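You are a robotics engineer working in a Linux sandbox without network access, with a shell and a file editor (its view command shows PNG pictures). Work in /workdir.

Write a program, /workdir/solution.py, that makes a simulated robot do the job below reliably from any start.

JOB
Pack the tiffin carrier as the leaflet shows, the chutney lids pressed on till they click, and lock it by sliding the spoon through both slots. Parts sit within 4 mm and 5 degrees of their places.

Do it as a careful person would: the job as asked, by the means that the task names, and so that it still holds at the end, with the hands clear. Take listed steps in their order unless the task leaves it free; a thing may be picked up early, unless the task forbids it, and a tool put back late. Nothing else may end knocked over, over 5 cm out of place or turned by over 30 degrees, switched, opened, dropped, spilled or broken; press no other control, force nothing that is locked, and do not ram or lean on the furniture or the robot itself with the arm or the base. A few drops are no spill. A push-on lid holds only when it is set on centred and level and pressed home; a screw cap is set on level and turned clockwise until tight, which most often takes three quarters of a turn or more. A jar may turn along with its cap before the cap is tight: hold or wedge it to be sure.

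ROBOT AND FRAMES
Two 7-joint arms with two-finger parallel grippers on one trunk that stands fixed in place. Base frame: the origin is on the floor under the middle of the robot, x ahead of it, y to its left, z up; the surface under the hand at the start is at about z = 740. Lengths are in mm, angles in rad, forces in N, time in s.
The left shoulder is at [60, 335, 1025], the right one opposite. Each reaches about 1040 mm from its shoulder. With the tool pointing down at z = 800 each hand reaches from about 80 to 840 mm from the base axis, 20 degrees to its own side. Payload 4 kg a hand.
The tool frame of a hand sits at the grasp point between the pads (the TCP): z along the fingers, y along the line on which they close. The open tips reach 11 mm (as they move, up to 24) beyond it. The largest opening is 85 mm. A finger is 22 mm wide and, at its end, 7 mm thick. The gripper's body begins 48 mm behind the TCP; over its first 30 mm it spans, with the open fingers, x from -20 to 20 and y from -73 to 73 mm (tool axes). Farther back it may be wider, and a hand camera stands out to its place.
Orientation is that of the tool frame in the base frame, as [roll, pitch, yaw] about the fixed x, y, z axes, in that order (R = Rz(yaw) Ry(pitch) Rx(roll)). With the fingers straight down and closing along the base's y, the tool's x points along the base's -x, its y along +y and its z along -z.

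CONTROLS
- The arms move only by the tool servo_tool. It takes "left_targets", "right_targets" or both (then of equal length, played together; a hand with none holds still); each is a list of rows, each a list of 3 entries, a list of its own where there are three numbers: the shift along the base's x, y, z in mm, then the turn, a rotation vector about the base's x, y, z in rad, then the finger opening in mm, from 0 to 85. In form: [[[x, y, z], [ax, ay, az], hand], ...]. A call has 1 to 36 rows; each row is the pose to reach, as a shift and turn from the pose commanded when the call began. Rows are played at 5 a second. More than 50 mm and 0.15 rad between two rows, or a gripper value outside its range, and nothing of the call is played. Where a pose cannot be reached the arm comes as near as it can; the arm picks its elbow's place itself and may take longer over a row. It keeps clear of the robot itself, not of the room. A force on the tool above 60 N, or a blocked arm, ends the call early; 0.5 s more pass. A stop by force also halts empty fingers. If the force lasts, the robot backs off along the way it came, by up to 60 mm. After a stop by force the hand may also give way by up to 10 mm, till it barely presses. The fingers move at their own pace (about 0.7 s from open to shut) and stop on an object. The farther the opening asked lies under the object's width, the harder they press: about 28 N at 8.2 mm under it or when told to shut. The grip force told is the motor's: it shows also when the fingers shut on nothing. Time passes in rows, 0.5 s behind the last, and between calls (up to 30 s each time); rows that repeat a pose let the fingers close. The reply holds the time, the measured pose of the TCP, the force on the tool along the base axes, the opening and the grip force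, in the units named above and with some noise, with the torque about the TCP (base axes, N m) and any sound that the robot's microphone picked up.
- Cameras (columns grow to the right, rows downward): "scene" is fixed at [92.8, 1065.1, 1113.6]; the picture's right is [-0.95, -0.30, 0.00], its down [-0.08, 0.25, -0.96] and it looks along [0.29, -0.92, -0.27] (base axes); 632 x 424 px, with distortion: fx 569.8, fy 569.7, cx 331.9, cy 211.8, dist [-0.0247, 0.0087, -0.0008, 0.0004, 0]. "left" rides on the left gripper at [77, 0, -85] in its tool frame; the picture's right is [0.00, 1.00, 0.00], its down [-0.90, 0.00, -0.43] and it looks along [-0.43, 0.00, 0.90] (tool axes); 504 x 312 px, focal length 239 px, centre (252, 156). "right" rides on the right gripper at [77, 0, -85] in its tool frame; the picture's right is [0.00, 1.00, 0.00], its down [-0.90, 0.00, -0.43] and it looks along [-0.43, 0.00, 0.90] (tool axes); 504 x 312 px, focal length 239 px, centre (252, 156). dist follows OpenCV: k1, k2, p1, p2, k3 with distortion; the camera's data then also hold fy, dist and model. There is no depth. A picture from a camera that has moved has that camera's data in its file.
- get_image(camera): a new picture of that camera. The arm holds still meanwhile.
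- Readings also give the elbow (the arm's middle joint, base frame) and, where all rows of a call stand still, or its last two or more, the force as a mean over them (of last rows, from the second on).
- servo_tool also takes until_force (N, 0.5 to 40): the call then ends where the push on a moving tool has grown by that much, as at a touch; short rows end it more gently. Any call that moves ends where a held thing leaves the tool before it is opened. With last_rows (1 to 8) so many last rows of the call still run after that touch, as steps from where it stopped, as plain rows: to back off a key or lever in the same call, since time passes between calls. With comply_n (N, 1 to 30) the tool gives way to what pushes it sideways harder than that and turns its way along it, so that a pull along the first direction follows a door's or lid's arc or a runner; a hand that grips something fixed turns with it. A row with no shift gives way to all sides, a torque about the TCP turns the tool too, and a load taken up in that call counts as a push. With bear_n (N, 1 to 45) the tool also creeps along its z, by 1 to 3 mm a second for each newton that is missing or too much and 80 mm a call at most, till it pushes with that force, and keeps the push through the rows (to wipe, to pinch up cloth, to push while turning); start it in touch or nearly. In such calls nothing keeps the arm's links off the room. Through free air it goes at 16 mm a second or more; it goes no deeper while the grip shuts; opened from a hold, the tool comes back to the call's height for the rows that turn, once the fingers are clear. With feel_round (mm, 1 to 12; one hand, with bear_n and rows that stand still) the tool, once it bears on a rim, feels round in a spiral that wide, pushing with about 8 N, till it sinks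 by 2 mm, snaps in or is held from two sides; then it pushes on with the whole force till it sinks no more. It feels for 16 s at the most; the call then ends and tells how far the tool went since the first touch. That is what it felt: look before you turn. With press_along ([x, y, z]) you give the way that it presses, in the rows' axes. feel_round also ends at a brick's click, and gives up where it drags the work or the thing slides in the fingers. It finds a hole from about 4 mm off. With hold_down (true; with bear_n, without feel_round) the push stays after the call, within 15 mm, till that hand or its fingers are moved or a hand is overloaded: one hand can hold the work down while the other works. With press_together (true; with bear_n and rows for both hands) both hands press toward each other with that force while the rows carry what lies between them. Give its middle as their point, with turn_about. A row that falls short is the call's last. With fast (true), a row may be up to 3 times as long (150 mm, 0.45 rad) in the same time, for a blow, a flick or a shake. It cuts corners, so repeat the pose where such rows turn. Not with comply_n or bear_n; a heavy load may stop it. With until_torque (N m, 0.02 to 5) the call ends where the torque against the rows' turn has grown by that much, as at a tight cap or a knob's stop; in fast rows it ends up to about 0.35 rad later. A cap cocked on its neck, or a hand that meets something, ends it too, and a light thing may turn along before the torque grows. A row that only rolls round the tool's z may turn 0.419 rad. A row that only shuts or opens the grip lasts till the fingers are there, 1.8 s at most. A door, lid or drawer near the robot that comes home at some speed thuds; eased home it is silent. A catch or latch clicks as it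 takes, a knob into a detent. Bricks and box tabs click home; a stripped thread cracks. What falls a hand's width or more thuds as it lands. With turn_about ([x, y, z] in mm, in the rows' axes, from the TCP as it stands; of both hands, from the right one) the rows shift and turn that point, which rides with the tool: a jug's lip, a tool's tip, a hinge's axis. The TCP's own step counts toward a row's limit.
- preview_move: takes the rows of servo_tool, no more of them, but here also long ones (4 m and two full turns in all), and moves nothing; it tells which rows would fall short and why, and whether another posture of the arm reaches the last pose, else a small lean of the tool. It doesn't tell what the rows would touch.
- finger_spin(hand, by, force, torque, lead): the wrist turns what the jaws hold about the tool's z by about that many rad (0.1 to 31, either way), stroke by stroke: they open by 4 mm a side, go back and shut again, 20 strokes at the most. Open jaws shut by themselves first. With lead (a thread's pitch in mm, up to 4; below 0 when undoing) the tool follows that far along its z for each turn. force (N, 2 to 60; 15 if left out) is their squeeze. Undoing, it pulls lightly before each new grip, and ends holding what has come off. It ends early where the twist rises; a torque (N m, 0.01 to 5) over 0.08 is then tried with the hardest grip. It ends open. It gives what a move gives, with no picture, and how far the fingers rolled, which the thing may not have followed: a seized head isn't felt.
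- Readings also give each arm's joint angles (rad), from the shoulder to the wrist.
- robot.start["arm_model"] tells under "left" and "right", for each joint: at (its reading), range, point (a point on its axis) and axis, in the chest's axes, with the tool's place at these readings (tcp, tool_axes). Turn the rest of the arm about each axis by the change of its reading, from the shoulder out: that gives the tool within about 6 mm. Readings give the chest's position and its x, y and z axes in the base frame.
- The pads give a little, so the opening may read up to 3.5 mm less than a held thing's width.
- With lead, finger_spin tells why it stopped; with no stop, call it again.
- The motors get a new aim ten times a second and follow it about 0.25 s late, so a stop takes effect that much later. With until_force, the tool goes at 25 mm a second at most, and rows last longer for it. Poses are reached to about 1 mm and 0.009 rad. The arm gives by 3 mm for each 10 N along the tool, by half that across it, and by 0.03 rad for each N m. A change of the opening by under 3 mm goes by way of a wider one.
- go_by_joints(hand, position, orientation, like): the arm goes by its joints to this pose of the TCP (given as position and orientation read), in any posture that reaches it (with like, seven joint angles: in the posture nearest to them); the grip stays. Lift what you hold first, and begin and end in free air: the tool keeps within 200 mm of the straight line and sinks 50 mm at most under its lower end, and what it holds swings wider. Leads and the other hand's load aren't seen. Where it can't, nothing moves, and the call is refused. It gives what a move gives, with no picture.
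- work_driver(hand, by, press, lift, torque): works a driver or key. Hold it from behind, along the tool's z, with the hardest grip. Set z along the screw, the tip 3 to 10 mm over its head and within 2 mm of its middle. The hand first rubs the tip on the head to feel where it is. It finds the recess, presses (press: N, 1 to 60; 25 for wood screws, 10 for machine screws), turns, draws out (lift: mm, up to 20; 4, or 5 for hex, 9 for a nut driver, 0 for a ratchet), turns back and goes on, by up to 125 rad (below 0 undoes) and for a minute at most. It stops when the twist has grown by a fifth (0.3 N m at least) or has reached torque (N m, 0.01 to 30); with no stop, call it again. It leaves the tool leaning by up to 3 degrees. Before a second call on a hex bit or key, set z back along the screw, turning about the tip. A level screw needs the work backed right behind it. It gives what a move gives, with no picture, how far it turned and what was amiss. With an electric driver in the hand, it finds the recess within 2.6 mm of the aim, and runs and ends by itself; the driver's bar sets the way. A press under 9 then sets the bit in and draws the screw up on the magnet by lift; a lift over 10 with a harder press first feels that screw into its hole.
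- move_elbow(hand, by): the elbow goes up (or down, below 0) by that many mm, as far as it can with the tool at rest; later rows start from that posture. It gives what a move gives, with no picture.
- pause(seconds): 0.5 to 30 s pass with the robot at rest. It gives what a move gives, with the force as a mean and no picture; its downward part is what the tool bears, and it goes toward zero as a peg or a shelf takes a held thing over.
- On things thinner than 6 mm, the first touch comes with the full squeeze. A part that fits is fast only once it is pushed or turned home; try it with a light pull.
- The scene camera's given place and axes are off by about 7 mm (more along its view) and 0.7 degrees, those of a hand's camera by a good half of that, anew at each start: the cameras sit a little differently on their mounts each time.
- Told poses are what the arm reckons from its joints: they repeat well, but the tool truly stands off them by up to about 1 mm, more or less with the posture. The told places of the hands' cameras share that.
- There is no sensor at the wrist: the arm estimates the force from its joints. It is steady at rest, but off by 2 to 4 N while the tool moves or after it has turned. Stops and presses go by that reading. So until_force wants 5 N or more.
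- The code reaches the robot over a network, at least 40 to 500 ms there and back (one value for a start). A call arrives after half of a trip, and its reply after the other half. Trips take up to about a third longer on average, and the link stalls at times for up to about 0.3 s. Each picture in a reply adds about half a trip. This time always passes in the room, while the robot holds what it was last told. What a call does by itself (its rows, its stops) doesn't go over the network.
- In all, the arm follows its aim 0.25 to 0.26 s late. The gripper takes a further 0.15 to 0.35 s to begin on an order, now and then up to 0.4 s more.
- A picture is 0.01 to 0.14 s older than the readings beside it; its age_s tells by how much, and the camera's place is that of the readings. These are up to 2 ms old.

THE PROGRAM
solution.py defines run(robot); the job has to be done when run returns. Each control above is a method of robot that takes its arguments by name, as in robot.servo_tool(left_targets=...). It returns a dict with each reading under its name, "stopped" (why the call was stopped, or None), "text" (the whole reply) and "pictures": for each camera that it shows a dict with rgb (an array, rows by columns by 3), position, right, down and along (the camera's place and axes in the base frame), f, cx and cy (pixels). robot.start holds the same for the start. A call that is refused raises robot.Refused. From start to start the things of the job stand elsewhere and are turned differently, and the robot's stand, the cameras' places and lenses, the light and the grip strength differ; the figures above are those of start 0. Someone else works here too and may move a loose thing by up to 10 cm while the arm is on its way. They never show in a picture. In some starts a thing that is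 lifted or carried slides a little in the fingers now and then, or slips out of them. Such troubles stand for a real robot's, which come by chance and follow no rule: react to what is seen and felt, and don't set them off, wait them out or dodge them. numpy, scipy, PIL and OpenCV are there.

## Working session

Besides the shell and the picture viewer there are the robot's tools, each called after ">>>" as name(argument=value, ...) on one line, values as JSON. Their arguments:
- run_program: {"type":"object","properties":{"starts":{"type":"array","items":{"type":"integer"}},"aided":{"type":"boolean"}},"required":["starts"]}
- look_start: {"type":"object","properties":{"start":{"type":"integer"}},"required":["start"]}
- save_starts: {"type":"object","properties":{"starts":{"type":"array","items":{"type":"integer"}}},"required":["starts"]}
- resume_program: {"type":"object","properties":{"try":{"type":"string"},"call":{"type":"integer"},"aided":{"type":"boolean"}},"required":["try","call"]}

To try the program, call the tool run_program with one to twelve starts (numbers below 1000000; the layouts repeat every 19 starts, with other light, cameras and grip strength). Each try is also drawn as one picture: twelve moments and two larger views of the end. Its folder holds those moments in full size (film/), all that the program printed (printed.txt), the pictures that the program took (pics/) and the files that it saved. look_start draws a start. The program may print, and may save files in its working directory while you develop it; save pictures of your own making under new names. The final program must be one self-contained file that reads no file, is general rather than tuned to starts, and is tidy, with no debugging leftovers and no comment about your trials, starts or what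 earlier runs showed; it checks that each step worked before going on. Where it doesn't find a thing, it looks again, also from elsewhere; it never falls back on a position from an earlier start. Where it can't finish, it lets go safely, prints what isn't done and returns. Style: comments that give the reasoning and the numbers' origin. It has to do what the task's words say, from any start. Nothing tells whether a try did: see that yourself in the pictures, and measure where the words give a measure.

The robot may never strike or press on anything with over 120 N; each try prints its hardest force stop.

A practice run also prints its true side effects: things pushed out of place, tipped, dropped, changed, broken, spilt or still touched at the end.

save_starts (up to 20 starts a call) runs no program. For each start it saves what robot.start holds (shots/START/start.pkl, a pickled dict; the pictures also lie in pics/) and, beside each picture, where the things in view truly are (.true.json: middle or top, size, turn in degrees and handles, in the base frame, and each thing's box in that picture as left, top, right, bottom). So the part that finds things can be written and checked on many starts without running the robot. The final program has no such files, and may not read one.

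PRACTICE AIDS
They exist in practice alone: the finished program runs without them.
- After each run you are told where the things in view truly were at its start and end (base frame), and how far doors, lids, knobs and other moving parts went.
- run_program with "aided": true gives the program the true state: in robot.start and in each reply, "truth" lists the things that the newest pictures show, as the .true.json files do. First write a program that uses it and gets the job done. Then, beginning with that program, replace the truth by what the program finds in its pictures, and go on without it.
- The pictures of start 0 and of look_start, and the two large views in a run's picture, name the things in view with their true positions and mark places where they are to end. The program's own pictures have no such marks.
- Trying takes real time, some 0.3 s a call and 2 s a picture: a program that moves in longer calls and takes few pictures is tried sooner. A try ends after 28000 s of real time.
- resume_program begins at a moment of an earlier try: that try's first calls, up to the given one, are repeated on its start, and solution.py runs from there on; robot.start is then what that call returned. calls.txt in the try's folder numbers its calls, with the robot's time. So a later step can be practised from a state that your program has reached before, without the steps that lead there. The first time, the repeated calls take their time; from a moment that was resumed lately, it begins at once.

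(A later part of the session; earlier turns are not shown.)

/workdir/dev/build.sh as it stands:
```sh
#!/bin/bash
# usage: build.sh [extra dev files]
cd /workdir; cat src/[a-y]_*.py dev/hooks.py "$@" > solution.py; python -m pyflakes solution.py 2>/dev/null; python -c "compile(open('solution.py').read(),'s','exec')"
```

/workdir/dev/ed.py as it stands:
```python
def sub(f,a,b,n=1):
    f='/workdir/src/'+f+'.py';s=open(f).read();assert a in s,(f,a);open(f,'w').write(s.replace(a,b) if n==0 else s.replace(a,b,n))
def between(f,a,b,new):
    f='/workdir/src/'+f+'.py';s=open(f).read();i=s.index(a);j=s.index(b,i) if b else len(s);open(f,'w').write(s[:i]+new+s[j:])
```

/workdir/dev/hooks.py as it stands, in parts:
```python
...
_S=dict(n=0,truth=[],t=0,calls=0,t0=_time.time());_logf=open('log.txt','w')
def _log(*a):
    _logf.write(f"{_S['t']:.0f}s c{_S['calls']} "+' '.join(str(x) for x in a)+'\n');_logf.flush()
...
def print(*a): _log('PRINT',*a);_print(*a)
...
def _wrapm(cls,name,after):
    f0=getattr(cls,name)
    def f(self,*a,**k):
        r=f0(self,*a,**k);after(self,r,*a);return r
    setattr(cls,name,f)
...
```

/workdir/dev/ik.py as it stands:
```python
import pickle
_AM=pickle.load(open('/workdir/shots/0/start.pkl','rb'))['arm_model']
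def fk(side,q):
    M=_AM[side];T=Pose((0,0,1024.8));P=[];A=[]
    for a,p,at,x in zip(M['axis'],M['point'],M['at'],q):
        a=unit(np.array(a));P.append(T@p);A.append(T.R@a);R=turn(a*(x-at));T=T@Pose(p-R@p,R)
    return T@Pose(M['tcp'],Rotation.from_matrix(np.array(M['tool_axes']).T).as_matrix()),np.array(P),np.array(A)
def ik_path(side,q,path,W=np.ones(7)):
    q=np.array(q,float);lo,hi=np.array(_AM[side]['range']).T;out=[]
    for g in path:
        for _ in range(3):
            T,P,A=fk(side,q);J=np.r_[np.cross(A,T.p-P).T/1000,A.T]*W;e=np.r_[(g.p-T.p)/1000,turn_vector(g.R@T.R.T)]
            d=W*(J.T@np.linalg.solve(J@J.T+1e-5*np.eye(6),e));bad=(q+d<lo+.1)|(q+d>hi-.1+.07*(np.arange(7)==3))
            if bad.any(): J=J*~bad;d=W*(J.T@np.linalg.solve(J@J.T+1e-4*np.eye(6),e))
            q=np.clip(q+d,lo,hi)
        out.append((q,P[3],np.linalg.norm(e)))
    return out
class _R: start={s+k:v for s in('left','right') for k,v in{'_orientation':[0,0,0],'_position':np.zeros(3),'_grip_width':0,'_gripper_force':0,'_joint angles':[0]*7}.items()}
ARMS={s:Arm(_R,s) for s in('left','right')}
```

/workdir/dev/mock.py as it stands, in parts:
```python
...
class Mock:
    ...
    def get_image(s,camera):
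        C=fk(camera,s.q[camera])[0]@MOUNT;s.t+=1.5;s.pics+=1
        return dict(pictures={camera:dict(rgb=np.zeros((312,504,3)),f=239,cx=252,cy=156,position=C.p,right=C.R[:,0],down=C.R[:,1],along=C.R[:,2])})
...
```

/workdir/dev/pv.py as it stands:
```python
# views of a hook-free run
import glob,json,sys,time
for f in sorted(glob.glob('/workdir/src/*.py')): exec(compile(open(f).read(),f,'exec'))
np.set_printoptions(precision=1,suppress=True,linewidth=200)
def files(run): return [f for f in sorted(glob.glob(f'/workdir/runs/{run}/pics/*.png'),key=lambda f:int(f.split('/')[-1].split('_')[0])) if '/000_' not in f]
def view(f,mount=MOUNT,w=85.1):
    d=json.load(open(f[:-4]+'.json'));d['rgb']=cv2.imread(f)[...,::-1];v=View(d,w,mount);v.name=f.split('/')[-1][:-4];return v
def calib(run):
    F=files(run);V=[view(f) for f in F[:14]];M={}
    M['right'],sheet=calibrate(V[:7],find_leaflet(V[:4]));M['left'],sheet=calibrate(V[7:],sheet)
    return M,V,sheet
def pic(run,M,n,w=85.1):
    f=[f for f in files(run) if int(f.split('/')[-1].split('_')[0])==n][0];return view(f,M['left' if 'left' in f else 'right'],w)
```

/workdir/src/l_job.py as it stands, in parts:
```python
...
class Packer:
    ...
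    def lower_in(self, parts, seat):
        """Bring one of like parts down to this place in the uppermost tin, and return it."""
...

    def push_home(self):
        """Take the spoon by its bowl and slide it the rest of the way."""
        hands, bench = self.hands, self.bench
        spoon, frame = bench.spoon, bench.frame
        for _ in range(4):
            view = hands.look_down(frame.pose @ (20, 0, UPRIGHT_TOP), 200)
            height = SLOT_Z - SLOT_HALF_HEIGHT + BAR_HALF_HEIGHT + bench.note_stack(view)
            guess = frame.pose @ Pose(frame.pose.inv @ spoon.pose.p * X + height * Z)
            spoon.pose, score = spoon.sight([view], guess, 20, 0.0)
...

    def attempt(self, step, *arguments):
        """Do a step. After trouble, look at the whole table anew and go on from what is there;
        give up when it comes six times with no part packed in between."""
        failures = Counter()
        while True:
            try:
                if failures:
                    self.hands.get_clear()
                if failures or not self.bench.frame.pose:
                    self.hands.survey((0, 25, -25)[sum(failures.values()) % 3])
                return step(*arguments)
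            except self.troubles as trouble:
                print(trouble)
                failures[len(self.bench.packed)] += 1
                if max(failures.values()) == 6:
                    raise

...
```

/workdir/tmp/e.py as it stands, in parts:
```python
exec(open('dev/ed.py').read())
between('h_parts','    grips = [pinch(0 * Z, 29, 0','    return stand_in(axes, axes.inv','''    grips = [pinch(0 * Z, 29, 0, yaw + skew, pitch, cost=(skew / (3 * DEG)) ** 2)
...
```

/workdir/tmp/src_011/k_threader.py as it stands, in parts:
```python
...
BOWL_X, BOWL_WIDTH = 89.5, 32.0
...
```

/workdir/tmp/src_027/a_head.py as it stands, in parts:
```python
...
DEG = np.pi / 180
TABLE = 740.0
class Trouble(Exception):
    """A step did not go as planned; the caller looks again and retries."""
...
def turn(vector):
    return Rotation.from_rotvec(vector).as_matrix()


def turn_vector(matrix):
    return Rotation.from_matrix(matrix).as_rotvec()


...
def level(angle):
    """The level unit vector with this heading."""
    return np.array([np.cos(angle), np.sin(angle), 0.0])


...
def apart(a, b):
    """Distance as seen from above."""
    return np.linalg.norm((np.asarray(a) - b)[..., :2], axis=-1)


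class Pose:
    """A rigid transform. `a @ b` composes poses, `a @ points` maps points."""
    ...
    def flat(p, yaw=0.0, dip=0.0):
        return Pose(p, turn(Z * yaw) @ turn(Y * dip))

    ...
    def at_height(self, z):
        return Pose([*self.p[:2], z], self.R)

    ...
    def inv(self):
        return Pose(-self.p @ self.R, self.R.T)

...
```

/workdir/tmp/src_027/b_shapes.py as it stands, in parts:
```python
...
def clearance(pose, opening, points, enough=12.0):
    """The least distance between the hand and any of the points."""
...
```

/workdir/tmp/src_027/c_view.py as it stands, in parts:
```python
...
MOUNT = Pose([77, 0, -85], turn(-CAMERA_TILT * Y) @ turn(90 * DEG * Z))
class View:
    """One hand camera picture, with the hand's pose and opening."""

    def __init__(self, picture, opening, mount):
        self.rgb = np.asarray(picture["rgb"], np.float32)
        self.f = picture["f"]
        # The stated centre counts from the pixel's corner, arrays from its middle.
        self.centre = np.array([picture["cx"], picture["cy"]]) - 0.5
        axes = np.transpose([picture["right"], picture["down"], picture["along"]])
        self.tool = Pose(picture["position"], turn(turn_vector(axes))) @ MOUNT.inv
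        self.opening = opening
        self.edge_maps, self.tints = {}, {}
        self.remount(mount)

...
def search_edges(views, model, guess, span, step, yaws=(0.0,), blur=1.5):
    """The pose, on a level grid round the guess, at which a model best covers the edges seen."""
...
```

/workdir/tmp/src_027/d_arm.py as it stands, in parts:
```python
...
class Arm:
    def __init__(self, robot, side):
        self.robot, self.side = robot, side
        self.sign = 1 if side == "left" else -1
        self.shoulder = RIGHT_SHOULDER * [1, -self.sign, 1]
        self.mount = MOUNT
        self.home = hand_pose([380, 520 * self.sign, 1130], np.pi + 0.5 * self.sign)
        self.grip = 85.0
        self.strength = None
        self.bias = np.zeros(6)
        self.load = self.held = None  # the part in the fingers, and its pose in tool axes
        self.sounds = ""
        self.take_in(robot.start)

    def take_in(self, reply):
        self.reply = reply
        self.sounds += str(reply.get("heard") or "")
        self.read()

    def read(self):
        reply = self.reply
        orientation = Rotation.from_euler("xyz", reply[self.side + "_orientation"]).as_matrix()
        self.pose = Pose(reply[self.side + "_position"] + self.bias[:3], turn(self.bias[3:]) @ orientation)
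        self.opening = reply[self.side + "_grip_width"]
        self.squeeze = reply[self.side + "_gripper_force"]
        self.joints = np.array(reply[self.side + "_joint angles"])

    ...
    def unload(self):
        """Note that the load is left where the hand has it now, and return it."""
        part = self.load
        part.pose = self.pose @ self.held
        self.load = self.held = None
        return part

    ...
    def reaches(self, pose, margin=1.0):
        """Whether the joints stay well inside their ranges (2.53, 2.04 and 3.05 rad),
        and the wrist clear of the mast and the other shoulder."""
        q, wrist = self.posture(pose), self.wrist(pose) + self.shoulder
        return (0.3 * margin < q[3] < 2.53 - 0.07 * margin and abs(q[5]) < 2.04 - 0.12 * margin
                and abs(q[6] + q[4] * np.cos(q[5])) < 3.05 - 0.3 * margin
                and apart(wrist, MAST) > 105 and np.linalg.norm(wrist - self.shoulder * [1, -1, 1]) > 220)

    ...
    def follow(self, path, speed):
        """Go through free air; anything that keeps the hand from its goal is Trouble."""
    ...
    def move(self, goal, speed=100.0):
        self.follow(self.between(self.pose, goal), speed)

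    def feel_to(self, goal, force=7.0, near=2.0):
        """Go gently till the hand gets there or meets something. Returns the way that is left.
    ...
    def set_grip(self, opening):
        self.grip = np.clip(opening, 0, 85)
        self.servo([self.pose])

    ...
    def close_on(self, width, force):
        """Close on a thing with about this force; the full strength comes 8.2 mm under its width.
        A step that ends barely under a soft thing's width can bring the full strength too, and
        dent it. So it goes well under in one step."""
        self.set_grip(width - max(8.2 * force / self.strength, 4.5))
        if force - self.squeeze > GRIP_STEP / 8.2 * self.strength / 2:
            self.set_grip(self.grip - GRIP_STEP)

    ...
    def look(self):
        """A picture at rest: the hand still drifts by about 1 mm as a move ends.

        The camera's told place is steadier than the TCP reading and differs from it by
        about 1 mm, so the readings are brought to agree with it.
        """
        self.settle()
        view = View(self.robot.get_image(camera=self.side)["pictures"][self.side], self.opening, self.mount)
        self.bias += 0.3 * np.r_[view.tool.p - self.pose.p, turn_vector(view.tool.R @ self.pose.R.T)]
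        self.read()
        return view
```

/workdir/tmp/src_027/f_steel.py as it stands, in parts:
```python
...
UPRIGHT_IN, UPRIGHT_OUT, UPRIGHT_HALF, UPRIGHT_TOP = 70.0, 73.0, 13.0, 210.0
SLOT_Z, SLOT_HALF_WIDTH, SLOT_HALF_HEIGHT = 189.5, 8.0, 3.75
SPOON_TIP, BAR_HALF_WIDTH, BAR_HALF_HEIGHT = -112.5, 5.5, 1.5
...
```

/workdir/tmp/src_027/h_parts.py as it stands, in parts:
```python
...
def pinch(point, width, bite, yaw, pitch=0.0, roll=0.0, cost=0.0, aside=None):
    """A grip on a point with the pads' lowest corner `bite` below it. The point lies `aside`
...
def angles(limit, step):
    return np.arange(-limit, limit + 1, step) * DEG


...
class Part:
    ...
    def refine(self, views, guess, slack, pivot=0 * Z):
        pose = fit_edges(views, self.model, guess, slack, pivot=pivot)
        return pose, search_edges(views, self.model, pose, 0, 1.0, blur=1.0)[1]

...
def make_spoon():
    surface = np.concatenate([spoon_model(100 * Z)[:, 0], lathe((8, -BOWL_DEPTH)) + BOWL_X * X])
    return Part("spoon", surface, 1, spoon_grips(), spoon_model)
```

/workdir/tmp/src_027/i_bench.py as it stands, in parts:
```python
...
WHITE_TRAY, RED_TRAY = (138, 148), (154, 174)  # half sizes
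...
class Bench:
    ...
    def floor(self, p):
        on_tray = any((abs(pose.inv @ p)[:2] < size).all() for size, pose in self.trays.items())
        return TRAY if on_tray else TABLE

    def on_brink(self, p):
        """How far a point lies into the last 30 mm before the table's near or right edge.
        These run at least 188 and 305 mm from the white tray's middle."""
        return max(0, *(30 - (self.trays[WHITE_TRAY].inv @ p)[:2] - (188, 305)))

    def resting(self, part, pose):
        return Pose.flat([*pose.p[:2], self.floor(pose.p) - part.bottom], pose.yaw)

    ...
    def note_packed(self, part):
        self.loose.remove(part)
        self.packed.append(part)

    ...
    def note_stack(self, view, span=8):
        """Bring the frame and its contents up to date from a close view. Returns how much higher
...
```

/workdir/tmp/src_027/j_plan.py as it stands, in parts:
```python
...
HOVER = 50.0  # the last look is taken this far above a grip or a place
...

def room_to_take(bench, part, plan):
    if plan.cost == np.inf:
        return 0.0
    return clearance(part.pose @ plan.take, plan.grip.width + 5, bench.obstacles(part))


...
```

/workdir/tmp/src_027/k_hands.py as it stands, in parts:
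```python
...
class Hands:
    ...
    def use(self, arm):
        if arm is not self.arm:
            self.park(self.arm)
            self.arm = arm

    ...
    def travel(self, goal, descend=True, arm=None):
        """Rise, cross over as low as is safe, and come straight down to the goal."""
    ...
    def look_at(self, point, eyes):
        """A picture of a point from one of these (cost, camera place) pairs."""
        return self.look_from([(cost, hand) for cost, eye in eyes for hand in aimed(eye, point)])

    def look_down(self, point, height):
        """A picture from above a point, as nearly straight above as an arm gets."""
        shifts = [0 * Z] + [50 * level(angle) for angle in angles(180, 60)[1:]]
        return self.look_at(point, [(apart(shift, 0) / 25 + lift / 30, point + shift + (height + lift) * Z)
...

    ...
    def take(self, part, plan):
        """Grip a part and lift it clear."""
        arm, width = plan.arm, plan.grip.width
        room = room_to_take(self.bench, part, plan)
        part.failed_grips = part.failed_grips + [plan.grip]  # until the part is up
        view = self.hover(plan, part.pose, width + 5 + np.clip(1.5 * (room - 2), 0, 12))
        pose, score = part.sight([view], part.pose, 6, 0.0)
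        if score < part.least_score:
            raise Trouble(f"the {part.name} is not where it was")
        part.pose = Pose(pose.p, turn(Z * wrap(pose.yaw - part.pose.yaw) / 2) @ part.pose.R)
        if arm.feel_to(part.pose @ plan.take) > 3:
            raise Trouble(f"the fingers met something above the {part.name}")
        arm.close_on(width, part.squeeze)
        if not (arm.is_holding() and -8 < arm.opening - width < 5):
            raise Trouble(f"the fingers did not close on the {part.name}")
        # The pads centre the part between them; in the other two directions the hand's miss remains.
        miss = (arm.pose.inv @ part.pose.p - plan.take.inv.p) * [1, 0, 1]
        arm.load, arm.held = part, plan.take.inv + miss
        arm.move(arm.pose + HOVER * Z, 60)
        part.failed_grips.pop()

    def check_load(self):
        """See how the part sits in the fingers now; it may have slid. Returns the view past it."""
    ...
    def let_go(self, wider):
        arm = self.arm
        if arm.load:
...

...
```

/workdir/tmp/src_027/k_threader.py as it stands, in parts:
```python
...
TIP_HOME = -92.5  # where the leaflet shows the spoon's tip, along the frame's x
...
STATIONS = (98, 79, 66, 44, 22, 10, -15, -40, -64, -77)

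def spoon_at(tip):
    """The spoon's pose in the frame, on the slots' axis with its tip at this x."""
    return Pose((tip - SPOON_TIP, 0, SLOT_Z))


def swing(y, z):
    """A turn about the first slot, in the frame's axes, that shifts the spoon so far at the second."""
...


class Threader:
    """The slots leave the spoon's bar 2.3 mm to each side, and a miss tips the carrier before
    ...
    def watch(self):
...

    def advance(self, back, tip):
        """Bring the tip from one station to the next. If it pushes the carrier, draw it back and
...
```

```bash
cd /workdir && python - <<'E'
exec(open('dev/ed.py').read())
sub('c_view','''    """One hand camera picture, with the hand's pose and opening."""

    def __init__(self, picture, opening, mount):''','''    """One hand camera picture, with the hand's pose and opening. `stated_mount` is the camera's
    place on the hand as the picture's data have it, `mount` the calibrated one."""

    def __init__(self, picture, opening, mount, stated_mount=MOUNT):''')
sub('c_view','turn(turn_vector(axes))) @ MOUNT.inv','turn(turn_vector(axes))) @ stated_mount.inv')
sub('d_arm','        self.mount = MOUNT\n','')
sub('d_arm','''        self.take_in(robot.start)
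''','''        self.take_in(robot.start)
        # The camera may be stated off its nominal place; a small offset is the TCP reading's own error.
        offset = (self.pose @ MOUNT).inv @ robot.start["pictures"][side]["position"]
        self.mount = self.stated_mount = MOUNT @ Pose(offset * (abs(offset) > (3, 3, 1.8)))
''')
sub('d_arm','''        view = View(self.robot.get_image(camera=self.side)["pictures"][self.side], self.opening, self.mount)
''','''        picture = self.robot.get_image(camera=self.side)["pictures"][self.side]
        view = View(picture, self.opening, self.mount, self.stated_mount)
''')
between('l_job','    def push_home(self):','    def attempt(self','''    def sight_threaded(self):
        """The spoon's pose in the frame's axes as it rests in the first slot. It takes two looks,
        since from above a tip that lies on the second upright looks like one in its slot."""
        hands, bench = self.hands, self.bench
        spoon, frame = bench.spoon, bench.frame
        point = frame.pose @ (20, 0, UPRIGHT_TOP)
        beside = hands.look_at(point, [(abs(x) / 25 + z / 30, point + frame.pose.R @ (x, y, z))
                                       for x in (-60, 0, 60) for y in (-130, 130) for z in (170, 240)])
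        stack_then = bench.note_stack(beside) * Z + frame.pose.p
        above = hands.look_down(point, 200)
        rise = bench.note_stack(above)
        carrier = frame.pose + rise * Z
        beside.camera += carrier.p - stack_then  # it may be the other arm's
        along = (carrier.inv @ spoon.pose.p - FIRST_SILL) * X
        guesses = [carrier @ Pose.flat(FIRST_SILL, 0, dip * DEG) @ Pose(along) for dip in range(-2, 17, 2)]
        guess = max((search_edges([beside, above], spoon.model, guess, 30, 2, angles(6, 1)) for guess in guesses),
                    key=score_of)[0]
        spoon.pose, score = spoon.refine([beside, above], guess, [4, 4, 1, 0.001, 0.03, 0.03])
        if score < spoon.least_score:
            raise Trouble("the spoon is not to be seen in the slots")
        return carrier.inv @ spoon.pose

    def push_home(self):
        """Take the spoon by its bowl and slide it the rest of the way. If its tip has missed
        the second slot, draw it back, set it straight and feel for the slot."""
        def hand_at(tip, y=0, z=0):
            return frame.pose @ swing(y, z) @ spoon_at(tip).at_height(FIRST_SILL[2]) @ grip

        hands, frame = self.hands, self.bench.frame
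        short = 6 - UPRIGHT_IN
        for _ in range(5):
            seen = self.sight_threaded()
            tip, *miss = seen @ (SPOON_TIP * X) - SLOT_Z * Z
            through = tip < -UPRIGHT_IN and np.hypot(*miss) < 12  # past the upright, it would miss by over 18
            if through and abs(TIP_HOME - tip) < 1.5:
                return
            grips = [pinch(BOWL_X * X, BOWL_WIDTH, 10, yaw).hand for yaw in (0, np.pi)]
            arm, grip = min(itertools.product(hands.arms, grips), key=lambda choice: (
                not choice[0].reaches(frame.pose @ seen @ choice[1]), choice[0] is not hands.arm))
            hand = hand_at(tip) if through else frame.pose @ seen @ grip
            hands.use(arm)
            hands.travel(hand + HOVER * Z)
            arm.set_grip(BOWL_WIDTH + 14)
            arm.feel_to(hand)
            arm.close_on(BOWL_WIDTH, 14)
            if not through or arm.feel_to(hand_at(TIP_HOME)) > 12:
                arm.feel_to(hand @ grip.inv @ (grip + (short - tip) * X))
                for y, z in ((0, 2), (0, 5), (0, -1), (3, 2), (-3, 2), (0, -4), (0, 8), (0, -7)):
                    arm.feel_to(hand_at(short, y, z))
                    if arm.feel_to(hand_at(TIP_HOME, y, z)) < 12:
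                        break
            self.bench.spoon.pose = arm.pose @ grip.inv
            hands.let_go(14)
        raise Trouble("the spoon does not go home")

''')
sub('k_threader','''

def spoon_at(tip):''','''FIRST_SILL = np.array([UPRIGHT_OUT, 0, SLOT_Z - SLOT_HALF_HEIGHT + BAR_HALF_HEIGHT])  # the bar's middle at rest there


def spoon_at(tip):''')
E
sed -n 1,12p src/k_threader.py; cat > dev/t86.py <<'E'
exec(open('/workdir/dev/pv.py').read())
run='027_start1002';M,V,sh=calib(run);S=make_spoon();F=Pose.flat((456,217,740),-86*DEG)
for n,al in ((1009,-20),(1032,-50),(1047,-45)):
    v=pic(run,M,n);o=[]
    for dip in range(-2,17,2):
        g=search_edges([v],S.model,F@Pose.flat(FIRST_SILL,0,dip*DEG)@Pose(al*X),14,1,angles(3,1))[0];q,s=S.refine([v],g,[4,4,.1,.001,.001,.03]);o.append(f'{dip}:{s:.2f}/{((F.inv@q)@(SPOON_TIP*X))[0]:.0f}')
    print(n,*o)
E
export OMP_NUM_THREADS=1; python dev/t86.py & python - <<'E'
import glob,re
for f in sorted(glob.glob('/workdir/runs/0[12][168]_*/log.txt')):
    L=open(f).read().split('\n')
    for i,l in enumerate(L):
        if 'PRINT' in l and 'slipped' in l:
            g=[k for k in L[:i] if '  grip' in k][-1];st=L[i-1] if 'STOP' in L[i-1] else ''
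            c=lambda s:(int(s.split('s c')[0]),int(s.split('s c')[1].split()[0]))
            print(l.split('the ')[1].split(' slipped')[0][:6],f'+{c(l)[0]-c(g)[0]}s/c{c(l)[1]-c(g)[1]}',*re.findall(r'row \d+',st),end='; ')
E
wait
```

```text
# ---------------------------------------------------------------- threading the spoon

TIP_HOME = -92.5  # where the leaflet shows the spoon's tip, along the frame's x
# Where the tip halts on its way: before and behind each slot and the edge of the lid's knob, and between.
STATIONS = (98, 79, 66, 44, 22, 10, -15, -40, -64, -77)
FIRST_SILL = np.array([UPRIGHT_OUT, 0, SLOT_Z - SLOT_HALF_HEIGHT + BAR_HALF_HEIGHT])  # the bar's middle at rest there


def spoon_at(tip):
    """The spoon's pose in the frame, on the slots' axis with its tip at this x."""
    return Pose((tip - SPOON_TIP, 0, SLOT_Z))

red ti +7s/c4 row 10; red ti +3s/c1; pakoda +8s/c3; red ti +3s/c1 row 7; pakoda +2s/c1 row 7; pakoda +2s/c1 row 4; egg +3s/c1 row 7; pakoda +5s/c2 row 9; pakoda +3s/c1 row 7; pakoda +1s/c1 row 4; tiffin +3s/c1 row 7; pakoda +18s/c11; pakoda +24s/c12 row 12; pakoda +6s/c3; yellow +2s/c1 row 7; pakoda +6s/c3 row 9; pakoda +2s/c1 row 7; pakoda +6s/c3; pakoda +2s/c1; yellow +7s/c5 row 8; pakoda +7s/c3; pakoda +4s/c2; pakoda +3s/c1 row 7; pakoda +8s/c3; pakoda +4s/c2; yellow +2s/c1; pakoda +2s/c1; pakoda +16s/c8 row 8; green  +3s/c1; green  +3s/c1 row 7; pakoda +7s/c3; pakoda +2s/c1 row 7; green  +2s/c1 row 7; pakoda +4s/c2 row 5; green  +2s/c1 row 7; pakoda +11s/c3; pakoda +3s/c1 row 7; pakoda +5s/c2 row 10; pakoda +2s/c1 row 7; 1009 -2:0.61/-62 0:0.61/-60 2:0.61/-58 4:0.58/-56 6:0.57/-53 8:0.56/-50 10:0.55/-46 12:0.53/-43 14:0.52/-38 16:0.46/-48
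1032 -2:0.45/-99 0:0.47/-98 2:0.48/-97 4:0.50/-95 6:0.53/-94 8:0.55/-92 10:0.56/-90 12:0.57/-88 14:0.57/-85 16:0.56/-81
1047 -2:0.43/-91 0:0.44/-89 2:0.47/-88 4:0.50/-86 6:0.52/-84 8:0.55/-82 10:0.57/-80 12:0.57/-78 14:0.57/-75 16:0.54/-71
```

```bash
cd /workdir && python - <<'E'
exec(open('dev/ed.py').read())
between('l_job','    def push_home(self):','    def attempt(self','''    def push_home(self):
        """Take the spoon by its bowl and slide it the rest of the way. If its tip has missed the
        second slot, draw it back and aim anew. A miss swings it in the fingers, so each try
        begins with a new look and grip."""
        def hand_at(tip, aim=Pose()):
            return frame.pose @ aim @ spoon_at(tip).at_height(FIRST_SILL[2]) @ grip

        hands, frame = self.hands, self.bench.frame
        grips = [pinch(BOWL_X * X, BOWL_WIDTH, 10, yaw).hand for yaw in (0, np.pi)]
        aims = itertools.cycle(swing(y, z) for y, z in ((0, 2), (0, 5), (0, -1), (3, 2), (-3, 2), (0, -4), (0, 8)))
        before, behind = 6 - UPRIGHT_IN, -8 - UPRIGHT_OUT
        for _ in range(12):
            seen = self.sight_threaded()
            tip, *miss = seen @ (SPOON_TIP * X) - SLOT_Z * Z
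            through = tip < -UPRIGHT_OUT and np.hypot(*miss) < 12  # to pass the upright, it must miss by 18
            if through and abs(TIP_HOME - tip) < 1.5:
                return
            arm, grip = min(itertools.product(hands.arms, grips), key=lambda choice: (
                not choice[0].reaches(frame.pose @ seen @ choice[1]), choice[0] is not hands.arm))
            hand = hand_at(tip) if through else frame.pose @ seen @ grip
            hands.use(arm)
            hands.travel(hand + HOVER * Z)
            arm.set_grip(BOWL_WIDTH + 14)
            arm.feel_to(hand)
            arm.close_on(BOWL_WIDTH, 14)
            if through:
                arm.feel_to(hand_at(TIP_HOME))
            else:
                aim = next(aims)
                arm.feel_to(frame.pose @ seen @ (grip + (before - tip) * X))
                arm.feel_to(hand_at(before, aim))
                if arm.feel_to(hand_at(behind, aim)) > 4:
                    arm.feel_to(hand_at(before, aim))
            self.bench.spoon.pose = arm.pose @ grip.inv
            hands.let_go(14)
        raise Trouble("the spoon does not go home")

''')
between('i_bench','    def on_brink(self, p):','    def resting(','''    def on_brink(self, p, width=30):
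        """How far a point lies into a strip of this width along the table's near or right edge.
        These run at least 188 and 305 mm from the white tray's middle."""
        return max(0, *(width - (self.trays[WHITE_TRAY].inv @ p)[:2] - (188, 305)))

''')
sub('j_plan','def room_to_take(','''def way_up(bench, arm):
    """The path on which to lift a part just gripped. From near the table's edge it slants inward
    where there is room, so that what might fall lands on the table."""
    def path(shift):
        return [arm.pose + 6 * Z + share * (shift + (HOVER - 6) * Z) for share in np.linspace(0, 1, 9)]

    def is_free(hand):
        load = hand @ arm.held @ arm.load.surface
        under = obstacles[apart(obstacles, load.mean(0)) < arm.load.radius + 5, 2]
        return (under.max(initial=0) < load[:, 2].min() - 4 and clearance(hand, arm.opening, obstacles) > 6
                and arm.reaches(hand) and arm.reaches(hand + HOVER * Z))

    p, obstacles = arm.load.pose.p, bench.obstacles(arm.load)
    shifts = [way * level(angle) for way in (0, 25, 50, 75) for angle in angles(180, 30)[1:]]
    shifts.sort(key=lambda shift: bench.on_brink(p + shift, 80) * (bench.floor(p) == TABLE) + apart(shift, 0) / 4)
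    return next(path(shift) for shift in shifts if not shift.any() or all(map(is_free, path(shift)[1:])))


def room_to_take(''')
sub('k_hands','''        arm.move(arm.pose + HOVER * Z, 60)
        part.failed_grips.pop()''','''        arm.follow([arm.pose] + way_up(self.bench, arm), 60)
        part.failed_grips.pop()''')
E
cat > dev/x12.py <<'E'
def _thread(self):
    arm=self.arm;arm.move(self.hand_at(STATIONS[0]));self.watch();self.hands.check_load()
    for back,tip in zip(STATIONS,STATIONS[1:-1]): self.advance(back,tip)
    self.bench.note_packed(arm.unload());arm.set_grip(BOWL_WIDTH+12);arm.move(arm.pose+self.frame.R@(30*X)+HOVER*Z,60)
    if round(self.bench.trays[WHITE_TRAY].p[1]/50)%2==0: _S['over']=1;_log('OVER')
Threader.thread=_thread
_swing0=swing
def swing(y,z): return _swing0(0,26) if _S.pop('over',0) else _swing0(y,z)
def _thr(s,r):
    T={t['name']:t for t in _S['truth']};sp,fr=T.get('locking spoon'),T.get('tiffin frame')
    _log('THREADED',s.hands.arm.side,'tip',r@(SPOON_TIP*X)-SLOT_Z*Z,'dip',round(r.dip/DEG,1),'p',r.p,'true',sp and fr and (np.subtract(sp['centre'],fr['centre'])@s.bench.frame.pose.R,sp['tilt']))
_wrapm(Packer,'sight_threaded',_thr)
_up0=way_up
def way_up(b,a):
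    r=_up0(b,a);_log('UP',a.load.name,a.pose.p,r[-1].p-a.pose.p);return r
_steps0=Packer.steps
def _one(P):
    B=P.bench;p=min((q for q in B.pakodas if q.pose and q in B.loose),key=lambda q:q.pose.p[0])
    B.note_packed(P.lower_in([p],_steps0(P)[1][2][0].place));P.hands.let_go(7)
def _steps(P):
    s=_steps0(P);return [s[0],('one',_one,P),s[2],s[4],*s[8:]]
Packer.steps=_steps
E
dev/build.sh dev/x12.py; awk 'length>120' src/*.py; grep -n "start" dev/t13.py | head -3 | cut -c1-250; cat > tmp/ex.py <<'E'
_steps0=Packer.steps
def _one(P):
    B=P.bench;p=min((q for q in B.pakodas if q.pose and q in B.loose),key=lambda q:q.pose.p[0])
    B.note_packed(P.lower_in([p],_steps0(P)[1][2][0].place));P.hands.let_go(7)
def _steps(P):
    s=_steps0(P);return [s[0],('one',_one,P),s[2],s[4],*s[8:]]
Packer.steps=_steps
_up0=way_up
def way_up(b,a):
    r=_up0(b,a);PL.append(str((r[-1].p-a.pose.p).round()));return r
_i0=Arm.__init__
def _i(s,r,side):
    T=Pose(r.start[side+'_position'],Rotation.from_euler('xyz',r.start[side+'_orientation']).as_matrix());r.start.setdefault('pictures',{}).setdefault(side,dict(position=T@MOUNT.p));_i0(s,r,side)
Arm.__init__=_i
_st0=Packer.sight_threaded
def _st(P):
    if not hasattr(P,'n'): P.n=1;P.bench.spoon.pose=P.bench.spoon.pose@Pose(20*X)
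    r=_st0(P);PL.append(P.hands.arm.side[0]+str((r@(SPOON_TIP*X)).round()));return r
Packer.sight_threaded=_st
E
export OMP_NUM_THREADS=1 EXTRA=tmp/ex.py; (timeout 200 python dev/mock.py 0 2 2>&1 | grep -v GAP | tail -8 | cut -c1-300) & (timeout 200 python dev/mock.py 4 5 2>&1 | grep -v GAP| tail -8| cut -c1-300); wait
```

```text
4:    start={f'{s}_{k}':v for s in('left','right') for k,v in dict(orientation=[3.14,0,0],position=[0,0,0],grip_width=85,gripper_force=0,wrist_force=[0,0,0]).items()}
5:for s in('left','right'): FR.start[s+'_joint angles']=[0]*7
11:        run=[r for r in sorted(glob.glob('runs/0*_start*')) if int(r.split('start')[1].split('_')[0])%19==s and glob.glob(r+'/v014*')][-1];V=[load(g) for g in sorted(glob.glob(run+'/v*.pkl'))[:15]];st=V[-1].d['state']
  File "/workdir/dev/mock.py", line 2, in <module>
    __name__='x';exec(open('/workdir/dev/t13.py').read());exec(open('/workdir/dev/ik.py').read())
                                                          ~~~~^^^^^^^^^^^^^^^^^^^^^^^^^^^^^^^^^^^
  File "<string>", line 19, in <module>
  File "/workdir/src/d_arm.py", line 60, in __init__
    offset = (self.pose @ MOUNT).inv @ robot.start["pictures"][side]["position"]
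                                       ~~~~~~~~~~~^^^^^^^^^^^^
KeyError: 'pictures'
  File "/workdir/dev/mock.py", line 2, in <module>
    __name__='x';exec(open('/workdir/dev/t13.py').read());exec(open('/workdir/dev/ik.py').read())
                                                          ~~~~^^^^^^^^^^^^^^^^^^^^^^^^^^^^^^^^^^^
  File "<string>", line 19, in <module>
  File "/workdir/src/d_arm.py", line 60, in __init__
    offset = (self.pose @ MOUNT).inv @ robot.start["pictures"][side]["position"]
                                       ~~~~~~~~~~~^^^^^^^^^^^^
KeyError: 'pictures'
```

```bash
cd /workdir && cat dev/t13.py | head -20 && cat dev/x12.py && cat dev/build.sh && wc src/*
```

```text
exec(open('/workdir/dev/lib.py').read())
class FR:
    Refused=OSError
    start={f'{s}_{k}':v for s in('left','right') for k,v in dict(orientation=[3.14,0,0],position=[0,0,0],grip_width=85,gripper_force=0,wrist_force=[0,0,0]).items()}
for s in('left','right'): FR.start[s+'_joint angles']=[0]*7
def parts_of(B): return [B.frame,*B.tins.values(),B.cover,B.spoon,*B.pakodas,*B.eggs,*B.pots.values(),*B.caps.values()]
NM={'frame':'frame','red tin':'red-b','yellow tin':'yellow-b','green tin':'green-b','tiffin lid':'tiffin lid','spoon':'spoon','pakoda':'pakoda','egg':'egg','red pot':'tomato','green pot':'mint'}
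def packer(s):
    P=Packer(FR);B=P.bench;f=f'tmp/bench{s}c.pkl'
    if not os.path.exists(f):
        run=[r for r in sorted(glob.glob('runs/0*_start*')) if int(r.split('start')[1].split('_')[0])%19==s and glob.glob(r+'/v014*')][-1];V=[load(g) for g in sorted(glob.glob(run+'/v*.pkl'))[:15]];st=V[-1].d['state']
        V=[v for v in V if 'overview' in v.name]
        for v in V: v.remount(Pose(*st['arms'][v.side=='right'][0]))
        B.fixed=st['fixed'][st['fixed'][:,2]>760].astype(float);t0=time.time();B.note_trays(V);B.note_all(V)
        T=[t for v in V for t in v.d['truth'] or []];o=[]
        for p in parts_of(B):
            if p.pose is None: o.append(p.name+' MISSING')
            elif p.name in NM and T:
                t=min([t for t in T if NM[p.name] in t['name']],key=lambda t:apart(p.pose.p,t['centre']))
                o.append(f"{p.name[:3]} {apart(p.pose.p,t['centre']):.0f}/{wrap(p.pose.yaw/DEG-t['yaw'],360/min(p.turns,999)):.0f}")
def _thread(self):
    arm=self.arm;arm.move(self.hand_at(STATIONS[0]));self.watch();self.hands.check_load()
    for back,tip in zip(STATIONS,STATIONS[1:-1]): self.advance(back,tip)
    self.bench.note_packed(arm.unload());arm.set_grip(BOWL_WIDTH+12);arm.move(arm.pose+self.frame.R@(30*X)+HOVER*Z,60)
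    if round(self.bench.trays[WHITE_TRAY].p[1]/50)%2==0: _S['over']=1;_log('OVER')
Threader.thread=_thread
_swing0=swing
def swing(y,z): return _swing0(0,26) if _S.pop('over',0) else _swing0(y,z)
def _thr(s,r):
    T={t['name']:t for t in _S['truth']};sp,fr=T.get('locking spoon'),T.get('tiffin frame')
    _log('THREADED',s.hands.arm.side,'tip',r@(SPOON_TIP*X)-SLOT_Z*Z,'dip',round(r.dip/DEG,1),'p',r.p,'true',sp and fr and (np.subtract(sp['centre'],fr['centre'])@s.bench.frame.pose.R,sp['tilt']))
_wrapm(Packer,'sight_threaded',_thr)
_up0=way_up
def way_up(b,a):
    r=_up0(b,a);_log('UP',a.load.name,a.pose.p,r[-1].p-a.pose.p);return r
_steps0=Packer.steps
def _one(P):
    B=P.bench;p=min((q for q in B.pakodas if q.pose and q in B.loose),key=lambda q:q.pose.p[0])
    B.note_packed(P.lower_in([p],_steps0(P)[1][2][0].place));P.hands.let_go(7)
def _steps(P):
    s=_steps0(P);return [s[0],('one',_one,P),s[2],s[4],*s[8:]]
Packer.steps=_steps
#!/bin/bash
# usage: build.sh [extra dev files]
cd /workdir; cat src/[a-y]_*.py dev/hooks.py "$@" > solution.py; python -m pyflakes solution.py 2>/dev/null; python -c "compile(open('solution.py').read(),'s','exec')"
   108    324   2673 src/a_head.py
    55    350   2715 src/b_shapes.py
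   215   1290  10309 src/c_view.py
   244   1516  11991 src/d_arm.py
   116    767   5910 src/e_calibrate.py
   130    863   6134 src/f_steel.py
   106    834   6281 src/g_colour.py
   242   1814  12682 src/h_parts.py
   210   1354  11638 src/i_bench.py
   208   1500  10769 src/j_plan.py
   316   1798  15419 src/k_hands.py
   131    949   7299 src/k_threader.py
   358   1991  17665 src/l_job.py
  2439  15350 121485 total
```

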